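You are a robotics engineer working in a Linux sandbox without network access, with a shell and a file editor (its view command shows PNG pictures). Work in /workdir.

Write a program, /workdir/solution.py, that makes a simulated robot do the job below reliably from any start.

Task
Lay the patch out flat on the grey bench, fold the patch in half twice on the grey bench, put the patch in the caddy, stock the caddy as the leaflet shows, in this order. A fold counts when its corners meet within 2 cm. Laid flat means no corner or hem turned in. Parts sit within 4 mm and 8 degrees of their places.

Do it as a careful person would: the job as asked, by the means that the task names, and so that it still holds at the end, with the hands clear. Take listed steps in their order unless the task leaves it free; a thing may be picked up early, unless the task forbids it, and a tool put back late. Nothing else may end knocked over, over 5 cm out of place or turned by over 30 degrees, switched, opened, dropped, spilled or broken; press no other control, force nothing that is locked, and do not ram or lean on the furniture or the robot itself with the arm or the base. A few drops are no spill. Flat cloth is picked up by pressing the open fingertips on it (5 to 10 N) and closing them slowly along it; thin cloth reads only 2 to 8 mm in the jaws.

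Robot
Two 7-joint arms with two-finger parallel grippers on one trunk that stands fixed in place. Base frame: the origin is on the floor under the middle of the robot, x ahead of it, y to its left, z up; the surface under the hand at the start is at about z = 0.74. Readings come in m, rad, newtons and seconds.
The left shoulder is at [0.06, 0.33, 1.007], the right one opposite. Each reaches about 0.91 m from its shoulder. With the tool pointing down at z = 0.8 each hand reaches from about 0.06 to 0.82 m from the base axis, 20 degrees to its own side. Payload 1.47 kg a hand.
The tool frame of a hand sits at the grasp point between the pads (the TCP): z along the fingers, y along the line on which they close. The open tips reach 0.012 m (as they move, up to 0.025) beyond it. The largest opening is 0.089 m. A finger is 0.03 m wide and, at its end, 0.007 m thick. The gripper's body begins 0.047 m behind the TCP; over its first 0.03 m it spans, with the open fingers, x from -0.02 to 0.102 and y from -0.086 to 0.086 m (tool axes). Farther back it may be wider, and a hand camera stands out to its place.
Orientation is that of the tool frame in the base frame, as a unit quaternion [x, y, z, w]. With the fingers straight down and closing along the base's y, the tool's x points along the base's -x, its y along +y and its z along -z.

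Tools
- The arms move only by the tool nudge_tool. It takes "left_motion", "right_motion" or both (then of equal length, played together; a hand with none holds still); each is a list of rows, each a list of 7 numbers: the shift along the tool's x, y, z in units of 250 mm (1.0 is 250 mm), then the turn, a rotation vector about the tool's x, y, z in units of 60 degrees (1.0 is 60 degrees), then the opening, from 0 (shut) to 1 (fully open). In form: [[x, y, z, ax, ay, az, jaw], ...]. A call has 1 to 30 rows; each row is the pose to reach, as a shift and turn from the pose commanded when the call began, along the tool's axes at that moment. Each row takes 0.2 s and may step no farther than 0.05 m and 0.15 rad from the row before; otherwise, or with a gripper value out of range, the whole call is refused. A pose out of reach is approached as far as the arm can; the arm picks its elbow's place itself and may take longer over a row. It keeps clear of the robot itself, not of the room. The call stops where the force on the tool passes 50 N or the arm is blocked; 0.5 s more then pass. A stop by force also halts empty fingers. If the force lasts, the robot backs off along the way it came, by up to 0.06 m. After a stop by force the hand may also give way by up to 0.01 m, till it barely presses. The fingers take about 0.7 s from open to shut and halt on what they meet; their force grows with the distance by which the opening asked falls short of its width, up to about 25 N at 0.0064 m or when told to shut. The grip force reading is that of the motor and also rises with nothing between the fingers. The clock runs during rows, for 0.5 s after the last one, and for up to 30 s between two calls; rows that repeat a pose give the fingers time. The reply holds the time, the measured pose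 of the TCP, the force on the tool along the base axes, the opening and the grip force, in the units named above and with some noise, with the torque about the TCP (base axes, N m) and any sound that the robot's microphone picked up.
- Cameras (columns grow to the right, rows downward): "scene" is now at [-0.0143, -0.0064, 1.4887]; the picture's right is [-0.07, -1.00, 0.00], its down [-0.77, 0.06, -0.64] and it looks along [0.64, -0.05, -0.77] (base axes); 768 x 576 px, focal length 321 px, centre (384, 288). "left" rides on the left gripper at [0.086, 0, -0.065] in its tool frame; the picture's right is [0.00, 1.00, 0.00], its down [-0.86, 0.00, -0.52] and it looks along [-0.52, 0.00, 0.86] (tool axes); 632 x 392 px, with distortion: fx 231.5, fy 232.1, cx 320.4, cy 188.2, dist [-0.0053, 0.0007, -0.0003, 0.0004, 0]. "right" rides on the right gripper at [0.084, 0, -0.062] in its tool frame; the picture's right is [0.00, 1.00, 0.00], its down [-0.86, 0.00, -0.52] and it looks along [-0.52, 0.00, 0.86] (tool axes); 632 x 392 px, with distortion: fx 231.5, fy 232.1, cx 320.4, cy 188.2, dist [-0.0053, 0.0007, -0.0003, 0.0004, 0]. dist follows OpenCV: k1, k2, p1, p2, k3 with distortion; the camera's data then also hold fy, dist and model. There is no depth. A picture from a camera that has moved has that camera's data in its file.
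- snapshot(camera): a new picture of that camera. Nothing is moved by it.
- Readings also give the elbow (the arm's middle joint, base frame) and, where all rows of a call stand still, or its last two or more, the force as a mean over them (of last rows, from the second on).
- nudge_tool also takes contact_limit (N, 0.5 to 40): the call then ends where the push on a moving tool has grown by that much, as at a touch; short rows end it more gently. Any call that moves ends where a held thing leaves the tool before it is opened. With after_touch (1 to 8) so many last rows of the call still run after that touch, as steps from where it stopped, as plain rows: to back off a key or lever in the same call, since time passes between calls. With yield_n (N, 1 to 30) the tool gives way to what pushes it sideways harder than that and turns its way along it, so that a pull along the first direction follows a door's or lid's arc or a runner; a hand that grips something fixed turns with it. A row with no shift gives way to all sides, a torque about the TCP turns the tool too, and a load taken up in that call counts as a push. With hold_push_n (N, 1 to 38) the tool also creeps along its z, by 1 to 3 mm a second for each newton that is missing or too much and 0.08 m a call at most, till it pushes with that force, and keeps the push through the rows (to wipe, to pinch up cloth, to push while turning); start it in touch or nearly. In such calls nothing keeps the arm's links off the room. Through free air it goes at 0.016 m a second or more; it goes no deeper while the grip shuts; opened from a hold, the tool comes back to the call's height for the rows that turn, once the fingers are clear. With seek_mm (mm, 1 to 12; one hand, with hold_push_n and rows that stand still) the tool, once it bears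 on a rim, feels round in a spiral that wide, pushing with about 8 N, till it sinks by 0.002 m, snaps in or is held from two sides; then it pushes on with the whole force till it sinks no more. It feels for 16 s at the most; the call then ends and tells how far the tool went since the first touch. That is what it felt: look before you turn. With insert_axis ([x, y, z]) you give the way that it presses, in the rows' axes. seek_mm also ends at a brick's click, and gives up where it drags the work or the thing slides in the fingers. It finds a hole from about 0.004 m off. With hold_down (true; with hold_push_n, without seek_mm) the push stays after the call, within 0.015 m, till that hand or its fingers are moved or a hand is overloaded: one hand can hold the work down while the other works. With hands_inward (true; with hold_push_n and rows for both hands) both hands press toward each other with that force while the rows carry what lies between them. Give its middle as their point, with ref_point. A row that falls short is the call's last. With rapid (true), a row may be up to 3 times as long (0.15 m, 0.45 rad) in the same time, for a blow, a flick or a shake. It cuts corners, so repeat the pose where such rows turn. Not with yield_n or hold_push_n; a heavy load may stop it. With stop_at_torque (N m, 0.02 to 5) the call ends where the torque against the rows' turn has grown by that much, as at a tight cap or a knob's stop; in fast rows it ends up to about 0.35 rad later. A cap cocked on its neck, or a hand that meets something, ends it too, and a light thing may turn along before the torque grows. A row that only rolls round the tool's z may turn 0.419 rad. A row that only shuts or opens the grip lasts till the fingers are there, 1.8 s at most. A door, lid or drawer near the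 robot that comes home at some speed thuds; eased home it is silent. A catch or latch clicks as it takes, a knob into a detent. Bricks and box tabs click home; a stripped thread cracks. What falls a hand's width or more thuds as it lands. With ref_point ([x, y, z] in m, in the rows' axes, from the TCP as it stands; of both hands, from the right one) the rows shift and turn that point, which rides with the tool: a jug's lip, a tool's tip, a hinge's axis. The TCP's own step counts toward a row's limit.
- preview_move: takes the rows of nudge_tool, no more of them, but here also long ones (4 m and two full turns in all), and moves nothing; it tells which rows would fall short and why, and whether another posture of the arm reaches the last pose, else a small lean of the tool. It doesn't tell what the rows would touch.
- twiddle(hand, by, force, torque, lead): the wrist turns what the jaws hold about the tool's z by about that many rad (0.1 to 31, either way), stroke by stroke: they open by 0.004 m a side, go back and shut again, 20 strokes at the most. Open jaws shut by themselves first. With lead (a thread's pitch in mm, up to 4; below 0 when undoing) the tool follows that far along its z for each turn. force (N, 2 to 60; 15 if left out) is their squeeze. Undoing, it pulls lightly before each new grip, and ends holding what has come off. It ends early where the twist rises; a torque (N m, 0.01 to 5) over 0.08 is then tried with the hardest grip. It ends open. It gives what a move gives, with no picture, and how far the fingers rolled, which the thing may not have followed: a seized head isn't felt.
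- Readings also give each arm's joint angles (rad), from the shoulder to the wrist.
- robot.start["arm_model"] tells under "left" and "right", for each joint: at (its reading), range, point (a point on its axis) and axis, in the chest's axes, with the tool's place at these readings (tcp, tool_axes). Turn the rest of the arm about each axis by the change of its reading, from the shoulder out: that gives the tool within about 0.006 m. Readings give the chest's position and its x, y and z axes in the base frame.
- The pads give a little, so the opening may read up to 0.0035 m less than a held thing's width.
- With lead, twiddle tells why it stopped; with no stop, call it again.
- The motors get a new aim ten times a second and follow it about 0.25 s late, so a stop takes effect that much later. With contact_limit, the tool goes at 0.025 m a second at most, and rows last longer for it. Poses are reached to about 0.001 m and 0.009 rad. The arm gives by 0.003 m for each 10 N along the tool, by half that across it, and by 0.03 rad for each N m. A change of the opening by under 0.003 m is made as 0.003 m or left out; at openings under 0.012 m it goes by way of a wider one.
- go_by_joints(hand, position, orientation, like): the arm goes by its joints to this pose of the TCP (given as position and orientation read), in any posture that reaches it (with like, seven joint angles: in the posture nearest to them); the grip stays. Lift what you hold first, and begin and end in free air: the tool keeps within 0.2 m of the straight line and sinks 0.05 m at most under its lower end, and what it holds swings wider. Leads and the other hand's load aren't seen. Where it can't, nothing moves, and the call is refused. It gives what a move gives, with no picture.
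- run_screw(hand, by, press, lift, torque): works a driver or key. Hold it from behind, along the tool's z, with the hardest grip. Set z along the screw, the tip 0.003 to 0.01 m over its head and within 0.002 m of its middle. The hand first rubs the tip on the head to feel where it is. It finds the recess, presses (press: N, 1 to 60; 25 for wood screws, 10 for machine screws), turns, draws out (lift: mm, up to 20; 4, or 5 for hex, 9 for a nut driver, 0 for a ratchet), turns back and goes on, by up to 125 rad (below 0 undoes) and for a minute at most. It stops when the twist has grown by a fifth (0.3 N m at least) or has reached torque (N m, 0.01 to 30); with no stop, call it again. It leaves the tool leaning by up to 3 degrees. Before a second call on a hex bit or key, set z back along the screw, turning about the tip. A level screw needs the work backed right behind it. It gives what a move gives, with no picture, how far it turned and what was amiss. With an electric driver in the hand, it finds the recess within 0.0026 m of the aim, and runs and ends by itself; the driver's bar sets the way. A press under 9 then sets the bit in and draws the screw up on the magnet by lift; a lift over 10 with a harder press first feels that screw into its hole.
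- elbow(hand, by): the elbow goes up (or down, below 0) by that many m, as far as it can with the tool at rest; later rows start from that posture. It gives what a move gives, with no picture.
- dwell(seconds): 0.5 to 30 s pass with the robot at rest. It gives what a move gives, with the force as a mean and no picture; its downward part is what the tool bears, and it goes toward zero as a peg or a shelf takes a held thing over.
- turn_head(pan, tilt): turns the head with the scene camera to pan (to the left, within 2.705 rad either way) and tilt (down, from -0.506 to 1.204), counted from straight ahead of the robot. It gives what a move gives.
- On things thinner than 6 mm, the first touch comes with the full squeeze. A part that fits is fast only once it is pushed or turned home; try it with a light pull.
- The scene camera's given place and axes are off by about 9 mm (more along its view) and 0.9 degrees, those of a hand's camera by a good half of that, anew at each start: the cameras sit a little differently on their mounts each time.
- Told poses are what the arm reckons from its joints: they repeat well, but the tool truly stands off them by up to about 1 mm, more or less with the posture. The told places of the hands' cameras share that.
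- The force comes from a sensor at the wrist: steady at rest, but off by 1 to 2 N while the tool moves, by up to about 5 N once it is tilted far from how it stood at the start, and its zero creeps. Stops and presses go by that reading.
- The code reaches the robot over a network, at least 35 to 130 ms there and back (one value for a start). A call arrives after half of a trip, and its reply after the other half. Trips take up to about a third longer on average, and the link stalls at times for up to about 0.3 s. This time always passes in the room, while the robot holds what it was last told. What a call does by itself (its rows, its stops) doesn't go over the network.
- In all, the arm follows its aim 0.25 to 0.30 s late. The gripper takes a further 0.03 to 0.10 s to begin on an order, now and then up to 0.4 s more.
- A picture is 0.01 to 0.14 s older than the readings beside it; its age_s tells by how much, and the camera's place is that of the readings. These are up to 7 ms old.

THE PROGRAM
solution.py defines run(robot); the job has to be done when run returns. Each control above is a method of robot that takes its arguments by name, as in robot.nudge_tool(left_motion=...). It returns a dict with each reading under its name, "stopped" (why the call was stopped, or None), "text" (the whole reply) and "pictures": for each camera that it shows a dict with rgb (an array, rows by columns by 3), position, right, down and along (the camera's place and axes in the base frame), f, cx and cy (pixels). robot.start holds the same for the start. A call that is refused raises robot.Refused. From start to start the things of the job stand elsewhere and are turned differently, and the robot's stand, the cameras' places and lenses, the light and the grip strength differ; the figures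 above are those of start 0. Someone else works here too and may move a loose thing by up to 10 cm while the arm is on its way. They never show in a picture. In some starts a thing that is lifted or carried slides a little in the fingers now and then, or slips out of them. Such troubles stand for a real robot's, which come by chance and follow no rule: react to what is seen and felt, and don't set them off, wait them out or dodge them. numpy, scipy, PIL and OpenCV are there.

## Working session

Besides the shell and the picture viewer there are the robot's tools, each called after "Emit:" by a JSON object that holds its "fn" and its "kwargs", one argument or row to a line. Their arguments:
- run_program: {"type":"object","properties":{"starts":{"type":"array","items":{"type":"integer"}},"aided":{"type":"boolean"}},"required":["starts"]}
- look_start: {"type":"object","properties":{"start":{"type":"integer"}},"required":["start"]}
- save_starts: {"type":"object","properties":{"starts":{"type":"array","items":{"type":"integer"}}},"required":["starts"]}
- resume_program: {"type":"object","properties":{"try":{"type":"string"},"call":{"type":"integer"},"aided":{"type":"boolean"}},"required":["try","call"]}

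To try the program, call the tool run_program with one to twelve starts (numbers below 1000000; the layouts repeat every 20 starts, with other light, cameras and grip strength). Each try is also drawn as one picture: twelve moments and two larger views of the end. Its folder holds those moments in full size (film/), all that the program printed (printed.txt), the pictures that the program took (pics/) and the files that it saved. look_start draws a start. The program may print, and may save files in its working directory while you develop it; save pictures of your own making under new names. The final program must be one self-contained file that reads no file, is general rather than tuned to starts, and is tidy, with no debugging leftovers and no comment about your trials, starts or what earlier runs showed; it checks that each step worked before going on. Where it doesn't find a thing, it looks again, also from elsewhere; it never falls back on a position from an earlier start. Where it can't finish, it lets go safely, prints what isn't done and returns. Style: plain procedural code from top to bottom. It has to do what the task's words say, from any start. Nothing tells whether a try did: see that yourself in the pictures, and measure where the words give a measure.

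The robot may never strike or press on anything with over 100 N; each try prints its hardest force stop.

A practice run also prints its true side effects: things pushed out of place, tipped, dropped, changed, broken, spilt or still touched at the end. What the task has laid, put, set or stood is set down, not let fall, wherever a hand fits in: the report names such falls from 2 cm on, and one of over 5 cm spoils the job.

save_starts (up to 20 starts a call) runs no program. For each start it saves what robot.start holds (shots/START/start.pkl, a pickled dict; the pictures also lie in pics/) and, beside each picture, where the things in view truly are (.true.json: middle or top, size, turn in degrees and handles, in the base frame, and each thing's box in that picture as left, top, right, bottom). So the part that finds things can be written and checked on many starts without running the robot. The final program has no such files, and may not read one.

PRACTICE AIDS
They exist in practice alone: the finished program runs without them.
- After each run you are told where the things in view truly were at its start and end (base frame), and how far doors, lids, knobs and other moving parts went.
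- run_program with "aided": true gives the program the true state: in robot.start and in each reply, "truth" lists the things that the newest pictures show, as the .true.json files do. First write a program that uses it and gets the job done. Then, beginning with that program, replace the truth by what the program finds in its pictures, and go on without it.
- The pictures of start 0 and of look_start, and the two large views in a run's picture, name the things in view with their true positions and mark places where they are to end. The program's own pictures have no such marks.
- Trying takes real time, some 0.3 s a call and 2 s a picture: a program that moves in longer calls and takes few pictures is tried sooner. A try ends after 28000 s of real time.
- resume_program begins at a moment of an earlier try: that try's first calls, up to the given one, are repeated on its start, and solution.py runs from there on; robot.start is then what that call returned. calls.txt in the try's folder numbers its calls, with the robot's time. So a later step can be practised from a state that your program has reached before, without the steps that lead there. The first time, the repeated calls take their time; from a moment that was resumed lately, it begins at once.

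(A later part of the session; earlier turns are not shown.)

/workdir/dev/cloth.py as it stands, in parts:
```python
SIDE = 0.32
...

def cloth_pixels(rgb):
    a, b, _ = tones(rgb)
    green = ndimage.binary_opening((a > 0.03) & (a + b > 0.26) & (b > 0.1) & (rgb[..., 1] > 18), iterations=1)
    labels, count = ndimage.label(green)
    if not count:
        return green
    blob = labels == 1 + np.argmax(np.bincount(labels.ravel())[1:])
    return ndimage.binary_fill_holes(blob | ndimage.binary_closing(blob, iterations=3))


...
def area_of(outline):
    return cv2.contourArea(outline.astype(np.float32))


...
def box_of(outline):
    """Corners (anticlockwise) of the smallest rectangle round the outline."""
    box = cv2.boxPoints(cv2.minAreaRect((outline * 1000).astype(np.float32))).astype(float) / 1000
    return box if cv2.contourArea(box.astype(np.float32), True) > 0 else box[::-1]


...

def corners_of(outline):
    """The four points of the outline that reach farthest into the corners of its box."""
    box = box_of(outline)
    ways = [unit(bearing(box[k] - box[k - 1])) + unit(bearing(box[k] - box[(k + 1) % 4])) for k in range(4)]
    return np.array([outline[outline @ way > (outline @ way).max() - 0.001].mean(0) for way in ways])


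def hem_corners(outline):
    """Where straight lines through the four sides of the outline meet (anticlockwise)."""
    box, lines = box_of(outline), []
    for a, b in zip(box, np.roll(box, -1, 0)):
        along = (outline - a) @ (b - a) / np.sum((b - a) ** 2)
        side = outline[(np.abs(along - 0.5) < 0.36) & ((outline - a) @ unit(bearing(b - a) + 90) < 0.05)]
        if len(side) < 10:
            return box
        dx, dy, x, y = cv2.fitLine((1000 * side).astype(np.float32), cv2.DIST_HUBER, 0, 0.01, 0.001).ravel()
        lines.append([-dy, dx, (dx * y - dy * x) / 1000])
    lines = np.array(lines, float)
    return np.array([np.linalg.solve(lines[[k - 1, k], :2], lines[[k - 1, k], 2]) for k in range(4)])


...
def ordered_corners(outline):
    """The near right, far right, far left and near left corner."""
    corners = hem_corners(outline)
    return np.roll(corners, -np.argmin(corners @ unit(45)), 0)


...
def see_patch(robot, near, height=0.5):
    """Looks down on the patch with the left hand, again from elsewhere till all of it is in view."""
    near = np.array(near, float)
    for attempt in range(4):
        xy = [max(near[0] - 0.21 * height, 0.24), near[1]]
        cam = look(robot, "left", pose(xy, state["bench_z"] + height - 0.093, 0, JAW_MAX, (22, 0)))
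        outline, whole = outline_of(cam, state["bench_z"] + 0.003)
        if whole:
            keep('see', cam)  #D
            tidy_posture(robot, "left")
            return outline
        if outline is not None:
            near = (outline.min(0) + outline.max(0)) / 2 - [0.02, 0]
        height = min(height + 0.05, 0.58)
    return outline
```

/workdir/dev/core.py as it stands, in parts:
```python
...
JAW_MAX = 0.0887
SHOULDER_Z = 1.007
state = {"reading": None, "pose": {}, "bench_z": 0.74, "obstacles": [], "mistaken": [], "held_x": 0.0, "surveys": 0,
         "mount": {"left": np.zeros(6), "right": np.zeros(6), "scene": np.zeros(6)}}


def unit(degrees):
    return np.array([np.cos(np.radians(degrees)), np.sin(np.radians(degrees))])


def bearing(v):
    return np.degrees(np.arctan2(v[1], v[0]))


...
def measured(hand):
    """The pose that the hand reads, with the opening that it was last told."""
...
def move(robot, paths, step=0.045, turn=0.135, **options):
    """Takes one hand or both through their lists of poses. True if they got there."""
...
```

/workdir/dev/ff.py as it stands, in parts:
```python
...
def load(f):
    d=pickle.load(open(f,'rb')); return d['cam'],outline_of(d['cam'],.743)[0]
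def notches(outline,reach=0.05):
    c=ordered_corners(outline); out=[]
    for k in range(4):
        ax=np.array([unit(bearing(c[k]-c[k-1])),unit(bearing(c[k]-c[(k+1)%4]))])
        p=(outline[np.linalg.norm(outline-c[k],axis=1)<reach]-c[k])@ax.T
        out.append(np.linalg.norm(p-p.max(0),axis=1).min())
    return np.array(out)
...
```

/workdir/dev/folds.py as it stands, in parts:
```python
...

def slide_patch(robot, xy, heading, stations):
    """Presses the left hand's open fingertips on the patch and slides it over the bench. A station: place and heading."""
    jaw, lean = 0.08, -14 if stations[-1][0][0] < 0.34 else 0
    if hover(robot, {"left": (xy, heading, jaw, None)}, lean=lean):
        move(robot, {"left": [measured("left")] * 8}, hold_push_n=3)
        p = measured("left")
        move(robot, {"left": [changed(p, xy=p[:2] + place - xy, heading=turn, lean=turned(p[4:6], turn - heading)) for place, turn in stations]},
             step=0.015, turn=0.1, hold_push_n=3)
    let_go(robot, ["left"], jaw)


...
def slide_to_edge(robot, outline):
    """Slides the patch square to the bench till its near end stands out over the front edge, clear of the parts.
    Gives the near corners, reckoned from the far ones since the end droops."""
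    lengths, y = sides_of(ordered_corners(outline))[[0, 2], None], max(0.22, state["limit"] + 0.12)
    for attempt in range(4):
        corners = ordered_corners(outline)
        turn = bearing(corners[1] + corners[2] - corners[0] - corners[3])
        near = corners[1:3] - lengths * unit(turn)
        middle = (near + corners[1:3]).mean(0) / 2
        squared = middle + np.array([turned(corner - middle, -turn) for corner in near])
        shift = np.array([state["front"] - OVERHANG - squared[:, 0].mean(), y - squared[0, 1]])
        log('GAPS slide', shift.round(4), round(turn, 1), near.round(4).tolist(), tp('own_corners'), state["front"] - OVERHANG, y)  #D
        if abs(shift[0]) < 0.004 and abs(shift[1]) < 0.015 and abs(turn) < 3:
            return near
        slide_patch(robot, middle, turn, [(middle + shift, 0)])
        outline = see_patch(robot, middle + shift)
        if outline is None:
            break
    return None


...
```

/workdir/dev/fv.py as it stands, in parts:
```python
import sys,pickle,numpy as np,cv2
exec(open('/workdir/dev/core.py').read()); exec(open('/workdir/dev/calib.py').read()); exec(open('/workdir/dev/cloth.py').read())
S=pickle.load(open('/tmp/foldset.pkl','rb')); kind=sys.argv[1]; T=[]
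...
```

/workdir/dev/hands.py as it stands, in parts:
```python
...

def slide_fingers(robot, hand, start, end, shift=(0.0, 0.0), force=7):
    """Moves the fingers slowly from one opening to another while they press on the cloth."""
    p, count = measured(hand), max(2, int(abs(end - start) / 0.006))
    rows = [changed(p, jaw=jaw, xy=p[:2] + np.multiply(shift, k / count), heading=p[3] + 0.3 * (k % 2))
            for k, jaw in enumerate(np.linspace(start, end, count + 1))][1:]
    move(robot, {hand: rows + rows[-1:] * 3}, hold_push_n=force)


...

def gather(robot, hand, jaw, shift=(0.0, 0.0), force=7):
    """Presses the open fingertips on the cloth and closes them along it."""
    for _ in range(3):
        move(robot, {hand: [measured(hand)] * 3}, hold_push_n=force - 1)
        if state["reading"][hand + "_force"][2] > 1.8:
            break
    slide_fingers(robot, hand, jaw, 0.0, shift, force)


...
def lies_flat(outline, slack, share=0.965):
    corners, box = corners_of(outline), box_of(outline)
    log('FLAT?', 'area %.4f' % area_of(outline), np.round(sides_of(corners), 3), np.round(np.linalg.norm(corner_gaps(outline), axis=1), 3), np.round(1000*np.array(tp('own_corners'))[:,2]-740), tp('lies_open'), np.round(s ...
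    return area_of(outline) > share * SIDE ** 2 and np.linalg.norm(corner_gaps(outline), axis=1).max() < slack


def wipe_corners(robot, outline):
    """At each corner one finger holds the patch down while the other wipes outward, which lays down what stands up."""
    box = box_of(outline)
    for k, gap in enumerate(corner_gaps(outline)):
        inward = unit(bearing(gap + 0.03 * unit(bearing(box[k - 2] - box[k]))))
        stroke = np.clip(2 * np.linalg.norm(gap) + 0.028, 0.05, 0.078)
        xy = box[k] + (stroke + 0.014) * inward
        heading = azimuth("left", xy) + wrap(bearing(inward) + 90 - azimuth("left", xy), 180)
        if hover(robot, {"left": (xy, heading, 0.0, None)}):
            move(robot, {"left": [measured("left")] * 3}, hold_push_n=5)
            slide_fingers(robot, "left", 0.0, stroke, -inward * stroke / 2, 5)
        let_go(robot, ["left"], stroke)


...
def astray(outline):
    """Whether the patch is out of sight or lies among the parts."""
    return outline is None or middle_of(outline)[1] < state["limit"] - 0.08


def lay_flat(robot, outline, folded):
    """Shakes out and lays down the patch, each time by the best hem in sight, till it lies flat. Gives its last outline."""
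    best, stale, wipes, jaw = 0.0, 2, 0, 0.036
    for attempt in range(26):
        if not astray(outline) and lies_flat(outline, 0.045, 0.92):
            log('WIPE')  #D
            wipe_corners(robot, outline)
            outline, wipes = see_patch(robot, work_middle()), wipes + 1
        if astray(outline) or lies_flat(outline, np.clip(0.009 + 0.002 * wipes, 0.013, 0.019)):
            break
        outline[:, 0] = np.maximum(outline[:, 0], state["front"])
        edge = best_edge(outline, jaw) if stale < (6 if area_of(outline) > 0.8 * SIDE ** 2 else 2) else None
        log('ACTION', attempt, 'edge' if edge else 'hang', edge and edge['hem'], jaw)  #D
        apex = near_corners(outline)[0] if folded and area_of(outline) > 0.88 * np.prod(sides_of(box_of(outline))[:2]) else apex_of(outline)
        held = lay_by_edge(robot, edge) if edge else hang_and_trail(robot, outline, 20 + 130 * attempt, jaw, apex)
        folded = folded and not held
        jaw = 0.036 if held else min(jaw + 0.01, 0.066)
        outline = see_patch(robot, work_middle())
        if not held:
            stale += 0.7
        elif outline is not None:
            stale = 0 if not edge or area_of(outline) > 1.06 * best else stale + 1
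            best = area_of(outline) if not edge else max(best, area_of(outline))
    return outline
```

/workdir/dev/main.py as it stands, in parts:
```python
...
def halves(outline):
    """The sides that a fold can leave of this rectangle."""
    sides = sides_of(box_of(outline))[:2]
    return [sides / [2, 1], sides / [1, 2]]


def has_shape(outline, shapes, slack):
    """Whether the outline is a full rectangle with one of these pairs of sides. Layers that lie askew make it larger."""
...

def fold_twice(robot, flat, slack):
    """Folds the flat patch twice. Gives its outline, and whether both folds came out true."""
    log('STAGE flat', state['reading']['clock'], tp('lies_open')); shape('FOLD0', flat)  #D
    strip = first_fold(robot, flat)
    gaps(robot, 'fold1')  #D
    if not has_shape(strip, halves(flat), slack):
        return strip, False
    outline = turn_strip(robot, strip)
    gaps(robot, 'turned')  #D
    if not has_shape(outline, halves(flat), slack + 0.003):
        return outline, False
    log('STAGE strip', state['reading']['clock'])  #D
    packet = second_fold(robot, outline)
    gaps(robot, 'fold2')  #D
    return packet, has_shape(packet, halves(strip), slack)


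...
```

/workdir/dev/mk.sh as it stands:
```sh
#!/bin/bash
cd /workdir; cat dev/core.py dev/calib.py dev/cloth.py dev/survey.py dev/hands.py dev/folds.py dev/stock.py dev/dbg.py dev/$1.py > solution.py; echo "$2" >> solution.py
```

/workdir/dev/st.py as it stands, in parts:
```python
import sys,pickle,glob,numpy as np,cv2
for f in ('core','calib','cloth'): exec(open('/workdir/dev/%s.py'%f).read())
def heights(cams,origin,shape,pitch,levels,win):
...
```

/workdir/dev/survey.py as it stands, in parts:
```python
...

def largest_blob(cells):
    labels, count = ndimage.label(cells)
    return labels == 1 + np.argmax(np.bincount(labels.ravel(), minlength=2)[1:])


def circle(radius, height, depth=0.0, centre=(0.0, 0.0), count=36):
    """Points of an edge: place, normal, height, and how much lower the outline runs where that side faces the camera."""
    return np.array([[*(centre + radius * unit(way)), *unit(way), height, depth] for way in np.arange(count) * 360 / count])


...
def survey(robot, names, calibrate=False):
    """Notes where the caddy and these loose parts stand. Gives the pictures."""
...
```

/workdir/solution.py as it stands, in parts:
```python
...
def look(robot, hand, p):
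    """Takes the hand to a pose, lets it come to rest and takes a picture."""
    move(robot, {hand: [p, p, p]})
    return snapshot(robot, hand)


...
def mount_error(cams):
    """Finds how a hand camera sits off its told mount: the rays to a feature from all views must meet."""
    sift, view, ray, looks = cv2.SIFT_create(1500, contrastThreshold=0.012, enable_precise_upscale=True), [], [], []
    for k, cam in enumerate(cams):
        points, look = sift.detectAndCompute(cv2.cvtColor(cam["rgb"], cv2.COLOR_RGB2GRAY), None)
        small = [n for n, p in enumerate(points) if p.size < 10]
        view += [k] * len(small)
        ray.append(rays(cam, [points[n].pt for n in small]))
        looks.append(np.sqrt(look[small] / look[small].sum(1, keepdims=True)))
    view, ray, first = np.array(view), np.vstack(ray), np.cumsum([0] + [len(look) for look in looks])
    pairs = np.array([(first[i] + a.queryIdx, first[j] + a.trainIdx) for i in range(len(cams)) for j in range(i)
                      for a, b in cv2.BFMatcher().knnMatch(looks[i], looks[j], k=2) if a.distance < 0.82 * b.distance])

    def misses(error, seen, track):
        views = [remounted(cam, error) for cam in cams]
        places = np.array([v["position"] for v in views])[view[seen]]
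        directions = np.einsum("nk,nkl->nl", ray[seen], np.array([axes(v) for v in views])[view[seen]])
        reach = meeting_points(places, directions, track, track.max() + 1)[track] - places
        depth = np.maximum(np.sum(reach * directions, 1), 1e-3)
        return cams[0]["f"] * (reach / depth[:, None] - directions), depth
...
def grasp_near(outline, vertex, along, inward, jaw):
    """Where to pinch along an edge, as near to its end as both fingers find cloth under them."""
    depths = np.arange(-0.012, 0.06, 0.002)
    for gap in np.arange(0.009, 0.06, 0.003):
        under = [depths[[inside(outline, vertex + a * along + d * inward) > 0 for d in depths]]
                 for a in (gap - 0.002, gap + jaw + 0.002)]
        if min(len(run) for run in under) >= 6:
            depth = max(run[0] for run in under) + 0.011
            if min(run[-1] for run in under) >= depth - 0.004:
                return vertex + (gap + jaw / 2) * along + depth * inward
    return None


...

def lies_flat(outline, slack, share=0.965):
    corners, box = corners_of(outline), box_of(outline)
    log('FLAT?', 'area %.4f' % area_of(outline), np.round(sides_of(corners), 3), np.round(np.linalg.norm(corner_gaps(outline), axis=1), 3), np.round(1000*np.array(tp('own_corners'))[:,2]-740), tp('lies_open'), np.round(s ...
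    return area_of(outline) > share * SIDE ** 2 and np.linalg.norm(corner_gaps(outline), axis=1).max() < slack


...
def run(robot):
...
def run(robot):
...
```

```bash
cd /workdir; cp dev/folds.py dev/folds_054.py; cp dev/hands.py dev/hands_054.py; cp dev/main.py dev/main_054.py; python3 - <<'E'
import re
def sub(f,a,b):
    s=open(f).read(); assert s.count(a)==1,(f,a,s.count(a)); open(f,'w').write(s.replace(a,b))
sub('dev/hands.py','''def gather(robot, hand, jaw, shift=(0.0, 0.0), force=7):
    """Presses the open fingertips on the cloth and closes them along it."""
    for _ in range(3):
        move(robot, {hand: [measured(hand)] * 3}, hold_push_n=force - 1)
        if state["reading"][hand + "_force"][2] > 1.8:
            break
    slide_fingers(robot, hand, jaw, 0.0, shift, force)
''','''def press(robot, hand, force, rows=3):
    """Lowers the fingertips from just above the cloth till they bear on it. Gives the force sensor's zero."""
    zero = float(np.clip(state["reading"][hand + "_force"][2], -1, 2))
    for _ in range(4):
        move(robot, {hand: [measured(hand)] * rows}, hold_push_n=force + zero)
        if state["reading"][hand + "_force"][2] > zero + 1.4:
            break
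    return zero


def gather(robot, hand, jaw, shift=(0.0, 0.0)):
    """Presses the open fingertips on the cloth and closes them along it."""
    press(robot, hand, 5.5)
    slide_fingers(robot, hand, jaw, 0.0, shift, 7)
''')
sub('dev/hands.py','def slide_fingers(robot, hand, start, end, shift=(0.0, 0.0), force=7):','def slide_fingers(robot, hand, start, end, shift, force):')
sub('dev/folds.py','''        move(robot, {"left": [measured("left")] * 8}, hold_push_n=3)
        p = measured("left")
''','''        zero = press(robot, "left", force, 8)
        p = measured("left")
''')
sub('dev/folds.py','step=0.015, turn=0.1, hold_push_n=3)','step=0.015, turn=0.1, hold_push_n=force + zero)')
sub('dev/folds.py','def slide_patch(robot, xy, heading, stations):','def slide_patch(robot, xy, heading, stations, force=3):')
sub('dev/folds.py','slide_patch(robot, middle, turn, [(middle + shift, 0)])','slide_patch(robot, middle, turn, [(middle + shift, 0)], 3 + 0.5 * attempt)')
E
grep -h -B1 -A3 "WIPE" runs/054_start21[45]/log.txt | cut -c1-200 | head -30; grep -h -A14 "WIPE" runs/054_start214/log.txt | cut -c1-200 | head -30
```

```text
FLAT? area 0.0943 [0.313 0.308 0.327 0.256] [0.035 0.018 0.004 0.02 ] [1. 1. 2. 1.] 0.91 [0.322 0.315 0.333 0.259]
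WIPE
 191.0 (  700)  l [0.3826, 0.1224, 0.8449] [-34.0, -0.0, -0.0] F[0.2, 0.4, 0.2] w0.0 g19.8 q[0.3, -0.1, 0.3, 2.5, 0.1, 0.7, -0.1]
 192.4 (  704)  l [0.3825, 0.1255, 0.773] [-34.0, -0.0, 0.0] F[0.1, 0.4, 0.1] w0.0 g20.5 q[0.3, 0.1, 0.3, 2.6, -0.1, 0.5, 0.0]
 193.6 (  709)  l [0.3823, 0.1255, 0.7673] [-34.0, -0.0, 0.0] F[0.0, 0.2, 0.3] w0.0 g20.4 q[0.3, 0.1, 0.3, 2.6, -0.1, 0.4, 0.0]
--
FLAT? area 0.0979 [0.322 0.276 0.325 0.297] [0.012 0.007 0.026 0.004] [12.  2.  1.  1.] 0.94 [0.328 0.303 0.319 0.261]
WIPE
 508.0 ( 1824)  l [0.4177, 0.371, 0.8444] [40.0, -0.0, 0.0] F[0.0, 0.3, 0.5] w0.0 g20.0 q[-0.2, -0.2, 0.1, 2.6, 0.0, 0.7, 0.6]
 509.4 ( 1827)  l [0.4173, 0.3718, 0.7727] [40.0, 0.0, 0.0] F[-0.2, 0.4, 0.3] w0.0 g20.3 q[-0.2, 0.1, 0.1, 2.6, -0.0, 0.4, 0.6]
 510.6 ( 1830)  l [0.4169, 0.3716, 0.7671] [40.0, 0.0, 0.0] F[-0.2, 0.3, 0.1] w0.0 g19.5 q[-0.2, 0.1, 0.1, 2.7, -0.0, 0.4, 0.6]
--
FLAT? area 0.1020 [0.304 0.323 0.301 0.325] [0.007 0.008 0.006 0.011] [3. 3. 1. 1.] 0.98 [0.328 0.311 0.333 0.308]
WIPE
 647.4 ( 2184)  l [0.4095, 0.1303, 0.8445] [-44.0, 0.0, 0.0] F[-0.3, 0.2, 0.8] w0.0 g20.0 q[0.5, -0.0, -0.0, 2.5, -0.0, 0.7, -0.2]
 648.8 ( 2186)  l [0.409, 0.1302, 0.7721] [-44.0, 0.0, -0.0] F[-0.5, -0.1, 0.6] w0.0 g19.8 q[0.5, 0.2, -0.0, 2.5, 0.0, 0.5, -0.3]
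 650.0 ( 2189)  l [0.4088, 0.1297, 0.767] [-44.0, 0.0, -0.0] F[-0.2, 0.0, 0.9] w0.0 g19.4 q[0.5, 0.2, -0.0, 2.5, 0.0, 0.5, -0.3]
--
FLAT? area 0.0982 [0.295 0.307 0.286 0.318] [0.017 0.004 0.032 0.005] [1. 1. 9. 1.] 0.95 [0.329 0.296 0.302 0.298]
WIPE
 954.6 ( 3113)  l [0.4044, 0.1292, 0.845] [-49.0, -0.0, -0.0] F[0.0, 0.1, 1.3] w0.0 g20.0 q[0.8, -0.0, -0.3, 2.5, -0.0, 0.7, -0.3]
 956.0 ( 3116)  l [0.4045, 0.1291, 0.7723] [-49.0, 0.0, 0.0] F[-0.1, 0.4, 0.9] w0.0 g20.3 q[0.8, 0.2, -0.3, 2.5, 0.1, 0.5, -0.4]
 957.2 ( 3119)  l [0.4046, 0.1292, 0.7695] [-49.0, 0.0, 0.0] F[-0.2, 0.5, 1.1] w0.0 g19.9 q[0.8, 0.2, -0.2, 2.5, 0.1, 0.5, -0.4]
--
FLAT? area 0.1000 [0.288 0.325 0.303 0.314] [0.028 0.007 0.007 0.003] [1. 4. 3. 1.] 0.97 [0.332 0.31  0.311 0.3  ]
WIPE
1048.4 ( 3340)  l [0.4158, 0.3146, 0.8443] [46.0, -0.0, 0.0] F[0.0, 0.0, 1.0] w0.0 g20.2 q[-0.3, -0.2, 0.3, 2.6, 0.1, 0.7, 0.8]
1049.9 ( 3343)  l [0.4149, 0.3141, 0.7729] [46.0, 0.0, -0.0] F[0.3, 0.2, 1.3] w0.0 g19.9 q[-0.3, 0.0, 0.3, 2.7, -0.0, 0.4, 0.9]
1051.1 ( 3346)  l [0.4155, 0.3139, 0.7701] [46.0, 0.0, -0.0] F[0.0, 0.2, 0.9] w0.0 g20.6 q[-0.3, 0.1, 0.3, 2.7, -0.0, 0.4, 0.9]
--
WIPE
 191.0 (  700)  l [0.3826, 0.1224, 0.8449] [-34.0, -0.0, -0.0] F[0.2, 0.4, 0.2] w0.0 g19.8 q[0.3, -0.1, 0.3, 2.5, 0.1, 0.7, -0.1]
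 192.4 (  704)  l [0.3825, 0.1255, 0.773] [-34.0, -0.0, 0.0] F[0.1, 0.4, 0.1] w0.0 g20.5 q[0.3, 0.1, 0.3, 2.6, -0.1, 0.5, 0.0]
 193.6 (  709)  l [0.3823, 0.1255, 0.7673] [-34.0, -0.0, 0.0] F[0.0, 0.2, 0.3] w0.0 g20.4 q[0.3, 0.1, 0.3, 2.6, -0.1, 0.4, 0.0]
 197.5 (  727)  l [0.3608, 0.0926, 0.7622] [-34.0, -0.0, 0.0] F[0.3, 0.1, 0.4] w0.078 g0.1 q[0.3, 0.2, 0.3, 2.6, -0.1, 0.4, 0.2]
 198.3 (  731)  l [0.3609, 0.0926, 0.7624] [-34.0, -0.0, 0.0] F[0.1, 0.2, 0.5] w0.078 g0.1 q[0.3, 0.2, 0.3, 2.6, -0.1, 0.4, 0.2]
 199.7 (  735)  l [0.3602, 0.093, 0.9268] [-34.0, 0.0, -0.0] F[-0.2, 0.3, 0.3] w0.078 g0.1 q[0.3, -0.3, 0.3, 2.4, 0.1, 1.0, -0.0]
 203.4 (  740)  l [0.6017, 0.0685, 0.8439] [52.0, -0.0, 0.0] F[0.0, 0.1, 0.3] w0.0 g19.9 q[0.3, 0.6, 0.2, 1.6, -0.1, 1.0, 1.4]
 204.8 (  743)  l [0.6006, 0.0674, 0.7721] [52.0, 0.0, 0.0] F[0.0, -0.1, 0.4] w0.0 g20.1 q[0.3, 0.7, 0.2, 1.7, -0.1, 0.8, 1.5]
 206.0 (  749)  l [0.6005, 0.067, 0.7654] [52.0, 0.0, 0.0] F[0.1, 0.5, 0.5] w0.0 g20.3 q[0.3, 0.7, 0.1, 1.7, -0.1, 0.8, 1.5]
 209.2 (  764)  l [0.6263, 0.0471, 0.7611] [52.0, 0.0, -0.0] F[-1.5, 1.0, 4.7] w0.0644 g1.3 q[0.4, 0.8, 0.1, 1.5, -0.1, 0.9, 1.5]
 210.1 (  768)  l [0.6263, 0.0471, 0.7611] [52.0, 0.0, -0.0] F[-1.3, 0.8, 5.0] w0.0644 g1.2 q[0.4, 0.8, 0.1, 1.5, -0.1, 0.9, 1.5]
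 212.3 (  772)  l [0.6258, 0.0476, 0.9266] [52.0, 0.0, 0.0] F[0.0, 0.0, 0.3] w0.064 g0.1 q[0.4, 0.6, 0.2, 1.3, -0.1, 1.2, 1.4]
 216.3 (  778)  l [0.6385, 0.2922, 0.8445] [-52.0, -0.0, 0.0] F[0.1, 0.1, 0.5] w0.0 g20.2 q[-0.2, 0.5, 0.4, 1.7, -0.2, 0.9, -0.7]
 218.6 (  782)  l [0.6379, 0.2919, 0.7729] [-52.0, -0.0, 0.0] F[-0.3, 0.0, 0.3] w0.0 g20.5 q[-0.2, 0.6, 0.3, 1.8, -0.3, 0.8, -0.7]
--
WIPE
 508.0 ( 1824)  l [0.4177, 0.371, 0.8444] [40.0, -0.0, 0.0] F[0.0, 0.3, 0.5] w0.0 g20.0 q[-0.2, -0.2, 0.1, 2.6, 0.0, 0.7, 0.6]
 509.4 ( 1827)  l [0.4173, 0.3718, 0.7727] [40.0, 0.0, 0.0] F[-0.2, 0.4, 0.3] w0.0 g20.3 q[-0.2, 0.1, 0.1, 2.6, -0.0, 0.4, 0.6]
 510.6 ( 1830)  l [0.4169, 0.3716, 0.7671] [40.0, 0.0, 0.0] F[-0.2, 0.3, 0.1] w0.0 g19.5 q[-0.2, 0.1, 0.1, 2.7, -0.0, 0.4, 0.6]
 513.5 ( 1839)  l [0.4004, 0.3913, 0.7639] [40.0, 0.0, 0.0] F[-0.4, -0.1, 1.2] w0.0528 g0.1 q[-0.2, 0.0, 0.0, 2.7, -0.0, 0.4, 0.5]
 514.3 ( 1841)  l [0.4004, 0.3912, 0.7639] [40.0, 0.0, 0.0] F[-0.2, -0.2, 1.2] w0.0528 g0.3 q[-0.2, 0.0, 0.0, 2.7, -0.0, 0.4, 0.5]
 515.7 ( 1844)  l [0.3996, 0.3918, 0.9309] [40.0, 0.0, 0.0] F[-0.2, 0.3, 0.6] w0.0524 g0.1 q[-0.2, -0.4, 0.0, 2.5, 0.0, 1.0, 0.5]
 519.1 ( 1849)  l [0.4208, 0.1303, 0.8467] [-44.0, -0.0, -0.0] F[-0.1, 0.7, 0.3] w0.0 g20.4 q[0.2, -0.0, 0.3, 2.4, 0.0, 0.7, -0.3]
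 520.6 ( 1852)  l [0.4209, 0.1313, 0.7715] [-44.0, -0.0, -0.0] F[-0.3, 0.2, 0.5] w0.0 g20.2 q[0.2, 0.2, 0.2, 2.5, -0.1, 0.5, -0.2]
 521.8 ( 1857)  l [0.4204, 0.1313, 0.7665] [-44.0, -0.0, -0.0] F[-0.2, 0.6, 0.3] w0.0 g19.6 q[0.3, 0.2, 0.2, 2.5, -0.1, 0.5, -0.2]
 524.6 ( 1867)  l [0.4041, 0.1132, 0.7641] [-44.0, -0.0, -0.0] F[-0.3, 1.6, 5.3] w0.0504 g0.4 q[0.3, 0.2, 0.3, 2.5, -0.1, 0.5, -0.1]
 525.5 ( 1870)  l [0.4041, 0.1132, 0.7641] [-44.0, -0.0, -0.0] F[-0.3, 1.7, 5.6] w0.0504 g0.4 q[0.3, 0.2, 0.3, 2.5, -0.1, 0.5, -0.1]
 526.9 ( 1872)  l [0.4033, 0.113, 0.9304] [-44.0, 0.0, -0.0] F[0.0, 0.5, 0.0] w0.05 g0.1 q[0.3, -0.2, 0.3, 2.3, 0.1, 1.0, -0.2]
 530.7 ( 1878)  l [0.6112, 0.1442, 0.8443] [52.0, -0.0, 0.0] F[-0.2, 0.0, 0.2] w0.0 g21.0 q[0.2, 0.5, 0.1, 1.7, -0.1, 0.9, 1.3]
```

```bash
cd /workdir; python3 dev/ff.py fold2 | head -60
```

```text
053:196:027  e31/31 t25 notch [11.7  5.1  7.7  3.6] dev [ 2. -0.] gap 13 area 1.007
052:179:036  e31/29 t29 notch [14.   4.5  9.3  5.4] dev [ 8. -0.] gap 15 area 1.033
053:181:026  e27/17 t25 notch [4.1 3.2 3.8 4.9] dev [1. 1.] gap 6 area 1.003
054:204:026  e26/26 t20 notch [8.9 3.1 4.9 6. ] dev [5. 3.] gap 9 area 1.027
054:209:024  e25/25 t26 notch [5.9 3.2 4.1 3.9] dev [1. 1.] gap 9 area 1.010
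052:179:076  e22/19 t19 notch [3.8 5.7 3.  4.1] dev [5. 0.] gap 7 area 1.010
046:6:030    e21/17 t21 notch [5.4 3.3 4.9 4.4] dev [-0.  1.] gap 7 area 0.997
052:170:027  e20/18 t23 notch [10.3  3.5  4.4  2.5] dev [2. 5.] gap 11 area 1.032
052:172:046  e17/17 t20 notch [6.5 3.4 3.2 3.8] dev [3. 1.] gap 7 area 1.020
052:172:026  e17/17 t22 notch [10.4  2.7  3.9  6.7] dev [4. 3.] gap 11 area 1.013
053:181:039  e17/17 t24 notch [4.  3.5 3.7 5.7] dev [5. 3.] gap 11 area 1.037
046:19:030   e17/17 t24 notch [ 5.4  4.8  8.  10. ] dev [2. 7.] gap 11 area 1.020
046:2:024    e17/16 t19 notch [7.4 4.4 3.9 5.3] dev [1. 4.] gap 9 area 1.015
052:175:025  e16/16 t22 notch [8.1 2.3 5.4 5.1] dev [3. 1.] gap 8 area 1.008
052:163:032  e16/14 t22 notch [5.7 3.2 3.2 4.3] dev [1. 3.] gap 7 area 1.016
046:3:035    e14/14 t21 notch [4.2 4.2 5.1 5.3] dev [1. 1.] gap 7 area 1.018
053:185:043  e14/ 6 t19 notch [5.1 5.1 4.4 4.7] dev [0. 0.] gap 8 area 0.998
053:194:040  e13/ 7 t17 notch [3.6 2.6 3.9 3.6] dev [1. 1.] gap 5 area 1.017
052:171:025  e13/12 t16 notch [7.  3.7 3.5 4.2] dev [1. 1.] gap 8 area 1.016
046:1:029    e13/13 t17 notch [4.8 3.6 1.9 4. ] dev [3. 2.] gap 6 area 1.015
046:14:034   e13/13 t26 notch [7.3 3.8 5.5 7. ] dev [2. 2.] gap 8 area 1.028
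053:189:033  e13/12 t20 notch [3.9 3.8 3.2 6.2] dev [2. 1.] gap 9 area 1.009
052:173:026  e13/11 t19 notch [6.7 3.7 5.  4.4] dev [3. 1.] gap 8 area 1.018
054:219:032  e12/ 6 t14 notch [4.  3.6 4.6 3.1] dev [-2.  1.] gap 6 area 0.999
053:182:027  e12/ 3 t13 notch [5.8 2.9 5.9 3.8] dev [ 2. -0.] gap 7 area 0.995
052:168:025  e11/10 t19 notch [7.2 4.1 5.7 5.1] dev [4. 3.] gap 9 area 1.017
052:169:025  e11/ 7 t16 notch [4.5 3.9 4.  3. ] dev [2. 0.] gap 6 area 1.015
052:177:025  e10/ 9 t20 notch [5.7 2.4 5.2 2.9] dev [2. 2.] gap 8 area 1.012
053:186:029  e10/ 7 t16 notch [5.6 4.1 2.5 3. ] dev [-6. -2.] gap 6 area 0.978
054:215:067  e10/ 9 t16 notch [5.5 5.8 5.3 3.9] dev [1. 3.] gap 7 area 1.011
046:5:024    e 9/ 9 t16 notch [4.  2.9 7.3 7.5] dev [-1.  4.] gap 8 area 1.013
054:215:025  e 9/ 7 t17 notch [5.1 3.9 3.6 4.3] dev [2. 1.] gap 6 area 1.019
054:205:025  e 9/ 7 t16 notch [5.5 2.7 5.9 3.4] dev [-1.  2.] gap 6 area 0.998
053:196:043  e 9/ 6 t20 notch [5.4 4.1 3.8 3.9] dev [ 4. -5.] gap 6 area 1.007
054:206:024  e 9/ 5 t15 notch [3.5 3.7 3.6 5. ] dev [0. 0.] gap 5 area 1.008
054:210:028  e 9/ 4 t16 notch [5.5 3.3 4.7 5. ] dev [3. 0.] gap 6 area 1.003
054:201:034  e 8/ 6 t15 notch [4.7 3.6 3.3 2.8] dev [1. 1.] gap 7 area 1.008
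052:167:024  e 8/ 7 t15 notch [4.1 4.3 3.8 4.1] dev [-0.  0.] gap 5 area 1.003
046:4:024    e 8/ 6 t21 notch [4.5 3.8 3.5 4. ] dev [ 3. -2.] gap 7 area 0.999
053:191:030  e 8/ 7 t19 notch [6.4 2.3 4.6 6.4] dev [3. 0.] gap 7 area 1.009
053:184:026  e 8/ 8 t20 notch [5.3 2.4 4.9 3.5] dev [ 3. -2.] gap 7 area 1.005
046:16:026   e 7/ 7 t19 notch [5.9 3.  3.4 3.8] dev [2. 0.] gap 6 area 1.008
053:198:033  e 7/ 4 t19 notch [5.3 4.1 4.8 3.6] dev [1. 2.] gap 7 area 1.010
054:202:031  e 7/ 1 t18 notch [5.  4.2 4.9 5. ] dev [0. 4.] gap 8 area 1.000
052:178:027  e 6/ 6 t19 notch [5.7 4.1 5.5 4.4] dev [ 2. -1.] gap 7 area 1.008
046:0:023    e 6/ 6 t16 notch [6.5 2.8 4.3 3.3] dev [1. 1.] gap 7 area 1.001
053:184:042  e 6/ 4 t19 notch [4.  2.7 4.4 4.4] dev [ 2. -2.] gap 6 area 1.002
054:216:025  e 6/ 4 t16 notch [6.4 4.  4.9 3.7] dev [-0.  2.] gap 7 area 0.998
054:200:028  e 5/ 5 t16 notch [6.4 3.8 3.8 4.4] dev [-1.  2.] gap 7 area 0.996
053:185:026  e 5/ 4 t16 notch [4.5 3.8 5.2 2.9] dev [1. 0.] gap 6 area 1.005
053:194:026  e 5/ 3 t17 notch [4.7 3.6 2.8 4. ] dev [ 2. -1.] gap 7 area 1.006
053:187:026  e 5/ 3 t15 notch [4.4 2.9 3.7 2.9] dev [-0.  1.] gap 5 area 1.010
```

```bash
cd /workdir; for d in runs/05[234]_start*; do [ -f $d/log.txt ] && grep -E "GATHER scoop|GAPS (fold1|turned|fold2|slid|tray|end)" $d/log.txt | sed -E 's/GATHER scoop (.)[a-z]+ 0.00([0-9]+) .*/\1\2/; s/GAPS (fold1|turned) .*pairs ([0-9]+).*/\1:\2/; s/GAPS (fold2|slid|tray|end) .*max ([0-9]+).*/\1:\2/' | grep -v GAPS | tr '\n' ' ' | sed "s|^|${d#runs/} |"; echo; done | cut -c1-260
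```

```text
052_start163 fold1:4 turned:3 r3 l22 fold2:16 slid:16 r44 tray:17 end:17 
052_start167 fold1:3 turned:3 r27 l23 fold2:9 slid:13 r43 tray:9 end:9 
052_start168 fold1:5 turned:5 r28 l28 fold2:11 slid:14 r48 tray:14 end:15 
052_start169 fold1:6 turned:5 r28 l24 fold2:11 slid:17 r43 tray:11 end:11 
052_start170 fold1:4 turned:4 r28 l25 fold2:21 end:458 
052_start171 fold1:9 turned:9 r27 l23 fold2:14 slid:15 r46 tray:14 end:14 
052_start172 fold1:3 turned:3 r28 l28 fold2:18 fold1:10 turned:10 r28 l36 fold2:18 slid:18 r44 tray:18 end:17 
052_start173 fold1:6 turned:6 r27 l27 fold2:13 slid:15 r43 tray:14 end:14 
052_start175 fold1:3 turned:4 r29 l23 fold2:16 slid:16 r44 tray:21 end:21 
052_start177 fold1:6 turned:6 r29 l24 fold2:11 slid:14 r43 tray:13 end:12 
052_start178 fold1:4 turned:5 r28 l28 fold2:7 slid:7 r48 tray:8 end:8 
052_start179 fold1:5 turned:6 r32 l32 fold2:31 fold1:13 fold1:15 turned:19 r28 l24 fold2:23 slid:24 r49 tray:21 end:21 
053_start180 end:453 
053_start181 fold1:20 turned:19 r92 l24 fold2:28 fold1:12 turned:12 r24 l32 fold2:18 end:93 
053_start182 fold1:5 turned:6 r28 l24 fold2:12 fold1:35 end:392 
053_start184 fold1:4 turned:5 r25 l29 fold2:8 fold1:3 turned:2 r25 l25 fold2:6 end:444 
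053_start185 fold1:6 turned:5 r28 l24 fold2:5 fold1:22 turned:21 r24 l24 fold2:14 end:331 
053_start186 fold1:26 turned:25 r28 l28 fold2:11 end:441 
053_start187 fold1:4 turned:3 r28 l28 fold2:5 end:87 
053_start189 fold1:14 turned:14 r24 l29 fold2:13 end:299 
053_start191 fold1:11 turned:12 r29 l29 fold2:8 fold1:309 fold1:312 end:440 
053_start194 fold1:2 turned:2 r29 l23 fold2:5 fold1:3 turned:3 r23 l23 fold2:14 end:455 
053_start196 fold1:30 turned:31 r27 l23 fold2:32 fold1:13 turned:13 r31 l23 fold2:9 end:343 
053_start198 fold1:5 turned:6 r27 l23 fold2:7 end:315 
054_start200 fold1:4 turned:4 r32 l25 fold2:6 slid:7 r45 tray:9 end:9 
054_start201 fold1:5 turned:5 r28 l25 fold2:9 slid:11 r48 tray:9 end:9 
054_start202 fold1:32 fold1:10 turned:9 r24 l24 fold2:7 slid:18 r41 tray:7 end:7 
054_start204 fold1:9 turned:9 r28 l24 fold2:27 slid:28 r4 tray:26 end:26 
054_start205 fold1:6 turned:6 r27 l24 fold2:10 slid:15 r48 tray:11 end:11 
054_start206 fold1:4 turned:3 r23 l23 fold2:9 slid:10 r44 tray:9 end:9 
054_start209 fold1:15 turned:15 r24 l32 fold2:26 slid:26 r44 tray:33 end:33 
054_start210 fold1:2 turned:2 r32 l25 fold2:9 slid:11 r43 tray:8 end:8 
054_start214 fold1:4 fold1:6 turned:6 fold2:334 fold1:8 turned:9 end:315 
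054_start215 fold1:5 turned:5 r24 l24 fold2:10 tray:10 fold1:9 turned:8 r29 l24 fold2:10 tray:10 end:245 
054_start216 fold1:3 turned:3 r24 l24 fold2:6 slid:10 r45 tray:6 end:6 
054_start219 fold1:12 turned:12 r32 l28 fold2:13 slid:19 r44 tray:12 end:12 
```

```bash
cd /workdir; cat dev/foldset.py | grep -n strip; python3 - <<'E'
def sub(f,a,b):
    s=open(f).read(); assert s.count(a)==1,(f,a,s.count(a)); open(f,'w').write(s.replace(a,b))
sub('dev/hands.py','''            move(robot, {"left": [measured("left")] * 3}, hold_push_n=5)
''','''            press(robot, "left", 4.5)
''')
sub('dev/main.py','''def fold_twice(robot, flat, slack):''','''def open_corner_notch(packet):
    """How far the packet's near right corner, where its layers lie open, falls short of a full square corner."""
    corners = ordered_corners(packet)
    ways = np.array([unit(bearing(corners[0] - corners[k])) for k in (1, 3)])
    near = packet[np.argsort(np.linalg.norm(packet - corners[0], axis=1))[:100]] @ ways.T
    return np.linalg.norm(near - near.max(0), axis=1).min()


def fold_twice(robot, flat, slack):''')
sub('dev/main.py','''    return packet, has_shape(packet, halves(strip), slack)
''','''    return packet, (has_shape(packet, halves(strip), slack) and open_corner_notch(packet) < slack + 0.0028
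                    and 2 * area_of(packet) / area_of(strip) < 1 + 4.5 * slack)
''')
E
cat > /tmp/t.py <<'E'
import sys; sys.argv=['x','none']
exec(open('/workdir/dev/ff.py').read())
src=open('/workdir/dev/main.py').read(); exec(src[src.index('def open_corner_notch'):src.index('def fold_twice')])
for s in sorted(S,key=lambda s:-s['err']):
    if s['err']>40 or s['kind']!='fold2': continue
    o=load(s['file'])[1]; print(s['name'],int(s['err']),round(1000*notches(o)[0],1),round(1000*open_corner_notch(o),1),end=' | ')
E
python3 /tmp/t.py
```

```text
5:    last=flat=strip=None
12:            if m[1]=='fold1': strip=last
18:            S.append(dict(kind=m[1],file=last,flat=flat,strip=strip,err=1000*f(D),err2=1000*f(D2),top=t['top_z'],name=os.path.basename(d).replace('_start',':')+':'+last[-11:-8]))
053:196:027 31 11.7 11.7 | 052:179:036 31 14.0 14.0 | 053:181:026 27 4.1 4.1 | 054:204:026 26 8.9 8.9 | 054:209:024 25 5.9 5.9 | 052:179:076 22 3.8 3.8 | 046:6:030 21 5.4 5.5 | 052:170:027 20 10.3 10.3 | 052:172:046 17 6.5 6.5 | 052:172:026 17 10.4 10.4 | 053:181:039 17 4.0 4.0 | 046:19:030 17 5.4 5.4 | 046:2:024 17 7.4 7.4 | 052:175:025 16 8.1 8.1 | 052:163:032 16 5.7 5.7 | 046:3:035 14 4.2 5.0 | 053:185:043 14 5.1 5.2 | 053:194:040 13 3.6 3.6 | 052:171:025 13 7.0 7.1 | 046:1:029 13 4.8 4.8 | 046:14:034 13 7.3 7.3 | 053:189:033 13 3.9 3.9 | 052:173:026 13 6.7 6.7 | 054:219:032 12 4.0 4.0 | 053:182:027 12 5.8 5.9 | 052:168:025 11 7.2 7.2 | 052:169:025 11 4.5 4.5 | 052:177:025 10 5.7 5.7 | 053:186:029 10 5.6 5.6 | 054:215:067 10 5.5 5.5 | 046:5:024 9 4.0 4.0 | 054:215:025 9 5.1 5.1 | 054:205:025 9 5.5 5.5 | 053:196:043 9 5.4 5.4 | 054:206:024 9 3.5 3.5 | 054:210:028 9 5.5 5.5 | 054:201:034 8 4.7 5.2 | 052:167:024 8 4.1 4.1 | 046:4:024 8 4.5 4.5 | 053:191:030 8 6.4 6.4 | 053:184:026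 8 5.3 5.3 | 046:16:026 7 5.9 5.9 | 053:198:033 7 5.3 5.3 | 054:202:031 7 5.0 5.1 | 052:178:027 6 5.7 5.7 | 046:0:023 6 6.5 6.5 | 053:184:042 6 4.0 4.1 | 054:216:025 6 6.4 6.4 | 054:200:028 5 6.4 6.4 | 053:185:026 5 4.5 4.5 | 053:194:026 5 4.7 4.7 | 053:187:026 5 4.4 4.4 | 
```

```bash
cd /workdir; python3 - <<'E'
def sub(f,a,b):
    s=open(f).read(); assert s.count(a)==1,(f,a,s.count(a)); open(f,'w').write(s.replace(a,b))
sub('dev/hands.py','''        if astray(outline) or lies_flat(outline, np.clip(0.009 + 0.002 * wipes, 0.013, 0.019)):
            break
''','''        if astray(outline) or lies_flat(outline, np.clip(0.009 + 0.002 * wipes, 0.013, 0.019)) or state["reading"]["clock"] > GIVE_UP_AT:
            break
''')
sub('dev/core.py','SHOULDER_Z = 1.007\n','SHOULDER_Z = 1.007\nGIVE_UP_AT = 3600\n')
E
cat > dev/final.py <<'E'
import re, ast, builtins
HEAD='''"""Lays the patch flat, folds it twice, puts it in the caddy and stocks the caddy's rack.

Lengths are in metres, angles in degrees and places in the base frame. Each step is checked by sight or by touch,
and done again where it failed.
"""
'''
SECT=[('core','Moving the hands'),('calib','Calibrating the cameras'),('cloth','Seeing the patch'),('survey','Finding the bench, the caddy and the parts'),
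      ('hands','Laying the patch flat'),('folds','Folding the patch and putting it in the caddy'),('stock','Stocking the caddy'),('main','The job')]
out=''
for f,title in SECT:
    s=''.join(l for l in open('/workdir/dev/%s.py'%f) if not l.rstrip().endswith('#D')).strip('\n')
    if f=='core':
        k=s.index('def unit'); out+=HEAD+s[:k].rstrip('\n')+'\n'; s=s[k:]
    out+='\n\n# ---- %s ----\n\n'%title+s+'\n'
out=re.sub(r'\n{4,}','\n\n\n',out)
open('/workdir/solution.py','w').write(out)
t=ast.parse(out)
top={n.name for n in t.body if isinstance(n,ast.FunctionDef)}
defs=[n.name for n in t.body if isinstance(n,ast.FunctionDef)]
print('dups',{d for d in defs if defs.count(d)>1})
glob=set(top)
for n in t.body:
    if isinstance(n,ast.Assign): glob|={x.id for tg in n.targets for x in ast.walk(tg) if isinstance(x,ast.Name)}
    if isinstance(n,(ast.Import,ast.ImportFrom)): glob|={(a.asname or a.name) for a in n.names}
used={x.id for x in ast.walk(t) if isinstance(x,ast.Name) and isinstance(x.ctx,ast.Load)}
print('unused',glob-used-{'run'})
for n in t.body:
    if isinstance(n,ast.FunctionDef):
        st={x.id for x in ast.walk(n) if isinstance(x,ast.Name) and isinstance(x.ctx,ast.Store)}|{x.arg for x in ast.walk(n) if isinstance(x,ast.arg)}|{x.name for x in ast.walk(n) if isinstance(x,(ast.FunctionDef,ast.ExceptHandler))}
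        ld={x.id for x in ast.walk(n) if isinstance(x,ast.Name) and isinstance(x.ctx,ast.Load)}
        u=ld-st-glob-set(dir(builtins))
        if u: print('undefined',n.name,u)
        if st-ld-{'_',n.name}: print('unused local',n.name,st-ld-{'_',n.name})
        if (st-{n.name})&top: print('shadows',n.name,(st-{n.name})&top)
print(len(out.split('\n')),'lines; longest',max(map(len,out.split('\n'))), [w for w in ('truth','open(','pickle','#D') if w in out])
E
python3 dev/final.py; awk 'length>140{print FILENAME": "FNR": "length}' solution.py; grep -o 'state\["[a-z_]*"\]' solution.py | sort | uniq -c; grep -n "def keep" -A5 dev/dbg.py; python3 -c "
import pickle;d=pickle.load(open('shots/0/start.pkl','rb'));print(d.keys())" 2>/dev/null
```

```text
dups set()
unused set()
unused local settle_posture {None}
shadows mount_error {'look'}
unused local see_patch {'attempt'}
unused local largest_blob {'count'}
shadows grasp_near {'run'}
unused local lies_flat {'corners', 'box'}
shadows lies_flat {'share'}
1547 lines; longest 169 []
solution.py: 417: 144
solution.py: 523: 149
solution.py: 540: 143
solution.py: 548: 146
solution.py: 788: 142
solution.py: 880: 144
solution.py: 1040: 169
solution.py: 1054: 145
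solution.py: 1274: 150
     27 state["bench_z"]
     17 state["caddy"]
     16 state["front"]
      4 state["held_x"]
      3 state["leaflet"]
      4 state["left"]
     16 state["limit"]
      2 state["mistaken"]
      3 state["mount"]
      4 state["obstacles"]
     11 state["parts"]
     12 state["pose"]
     12 state["reading"]
      3 state["surveys"]
14:def keep(label,cam):
15-    t=truth()
16-    _N[0]+=1
17-    log('PIC',_N[0],label,*([t['own_corners'],t['lies_open'],t['top_z']] if t and label in ('see','scene','tray') else []))
18-    pickle.dump({'cam':cam,'truth':state.get('truth'),'label':label},open('k%03d_%s.pkl'%(_N[0],label),'wb'))
19-def own_corners(robot):
dict_keys(['stopped', 'text', 'clock', 'left_position', 'left_orientation', 'left_force', 'left_ft_torque', 'left_gripper_width', 'left_grip_force', 'left_joint angles', 'left_elbow', 'right_position', 'right_orientation', 'right_force', 'right_ft_torque', 'right_gripper_width', 'right_grip_force', 'right_joint angles', 'right_elbow', 'chest position', 'chest axes', 'head pan, tilt', 'pictures', 'arm_model'])
```

```bash
cd /workdir; python3 - <<'E'
def sub(f,a,b):
    f='dev/%s.py'%f
    s=open(f).read(); assert s.count(a)==1,(f,a,s.count(a)); open(f,'w').write(s.replace(a,b))
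sub('calib','''sift, view, ray, looks = cv2''','''sift, view, ray, marks = cv2''')
sub('calib','points, look = sift','points, mark = sift')
sub('calib','looks.append(np.sqrt(look[small] / look[small].sum(1, keepdims=True)))','marks.append(np.sqrt(mark[small] / mark[small].sum(1, keepdims=True)))')
sub('calib','[len(look) for look in looks]','[len(mark) for mark in marks]')
sub('calib','knnMatch(looks[i], looks[j], k=2)','knnMatch(marks[i], marks[j], k=2)')
sub('cloth','''    near = np.array(near, float)
    for attempt in range(4):''','''    near = np.array(near, float)
    for _ in range(4):''')
sub('survey','''    labels, count = ndimage.label(cells)
''','''    labels = ndimage.label(cells)[0]
''')
sub('cloth','''    labels, count = ndimage.label(green)
    if not count:
        return green
    blob = labels == 1 + np.argmax(np.bincount(labels.ravel())[1:])
''','''    blob = largest_blob(green)
''')
s=open('dev/survey.py').read(); a=s.index('def largest_blob'); b=s.index('def circle'); fn=s[a:b]; open('dev/survey.py','w').write(s[:a]+s[b:])
sub('cloth','def cloth_pixels',fn+'def cloth_pixels')
sub('hands','min(len(run) for run in under)','min(len(strip) for strip in under)')
sub('hands','max(run[0] for run in under)','max(strip[0] for strip in under)')
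sub('hands','min(run[-1] for run in under)','min(strip[-1] for strip in under)')
sub('hands','''def lies_flat(outline, slack, share=0.965):
    corners, box = corners_of(outline), box_of(outline)
''','''def lies_flat(outline, slack, spread=0.965):
    """Whether the outline has the patch's full size and fills the corners of its box."""
    corners = corners_of(outline)  #D
''')
sub('hands','area_of(outline) > share * SIDE','area_of(outline) > spread * SIDE')
s=open('dev/cloth.py').read(); a=s.index('def corners_of'); b=s.index('def hem_corners'); fn=s[a:b]; open('dev/cloth.py','w').write(s[:a]+s[b:]); open('dev/dbg.py','a').write(fn)
E
python3 dev/final.py; awk 'length>140{print FNR": "$0}' solution.py
```

```text
dups set()
unused set()
unused local settle_posture {None}
1537 lines; longest 169 []
412:     "seam sealer bottle": dict(width=0.024, height=0.07, rim=0.0071, cap=0.013, mark=0.069, least=0.2, cover=0.15, seat=-0.0565, socket=0.0257),
513:         found.append(dict(place=place, level=level, lying=False, across=part["width"], edges=top_edges(name), shown=shown[tuple(cell)], clear=clear))
530:         bars = [(np.abs(grid @ unit(turn)) < part["height"] / 2) & (np.abs(grid @ unit(turn + 90)) < across / 2) for turn in range(0, 180, 15)]
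538:             ends = [mean_round(cams, signs, place[:2] + way * 0.4 * part["height"] * unit(place[2]), level + 1.4 * top, 0.006) for way in (1, -1)]
778:         paths[hand] = [tips_at(hand, [x, y] + side * span * unit(turn), height, heading + turn, 0, lean) for x, y, height, turn, span in fine]
870:             grasps = {"right": (right_xy, heading, jaw, unit(line + swing) * jaw / 2), "left": (left_xy, line - 90, jaw, -unit(line) * jaw / 2)}
1030:         held = (carry(robot, [([front - 0.035, y], 0.2, 90, span), ([front - 0.035, y], 0.04, 90, span), ([front + 0.02, y], 0.02, 90, span)], lean=(-20, 0), step=0.035)
1044:         move(robot, {"left": [changed(p, xy=p[:2] + place - xy, heading=turn, lean=turned(p[4:6], turn - heading)) for place, turn in stations]},
1264:     move(robot, {hand: [changed(measured(hand), jaw=opening) for opening in [*np.arange(jaw - 0.005, across - 0.006, -0.005)] + [across - 0.01] * 3]})
```

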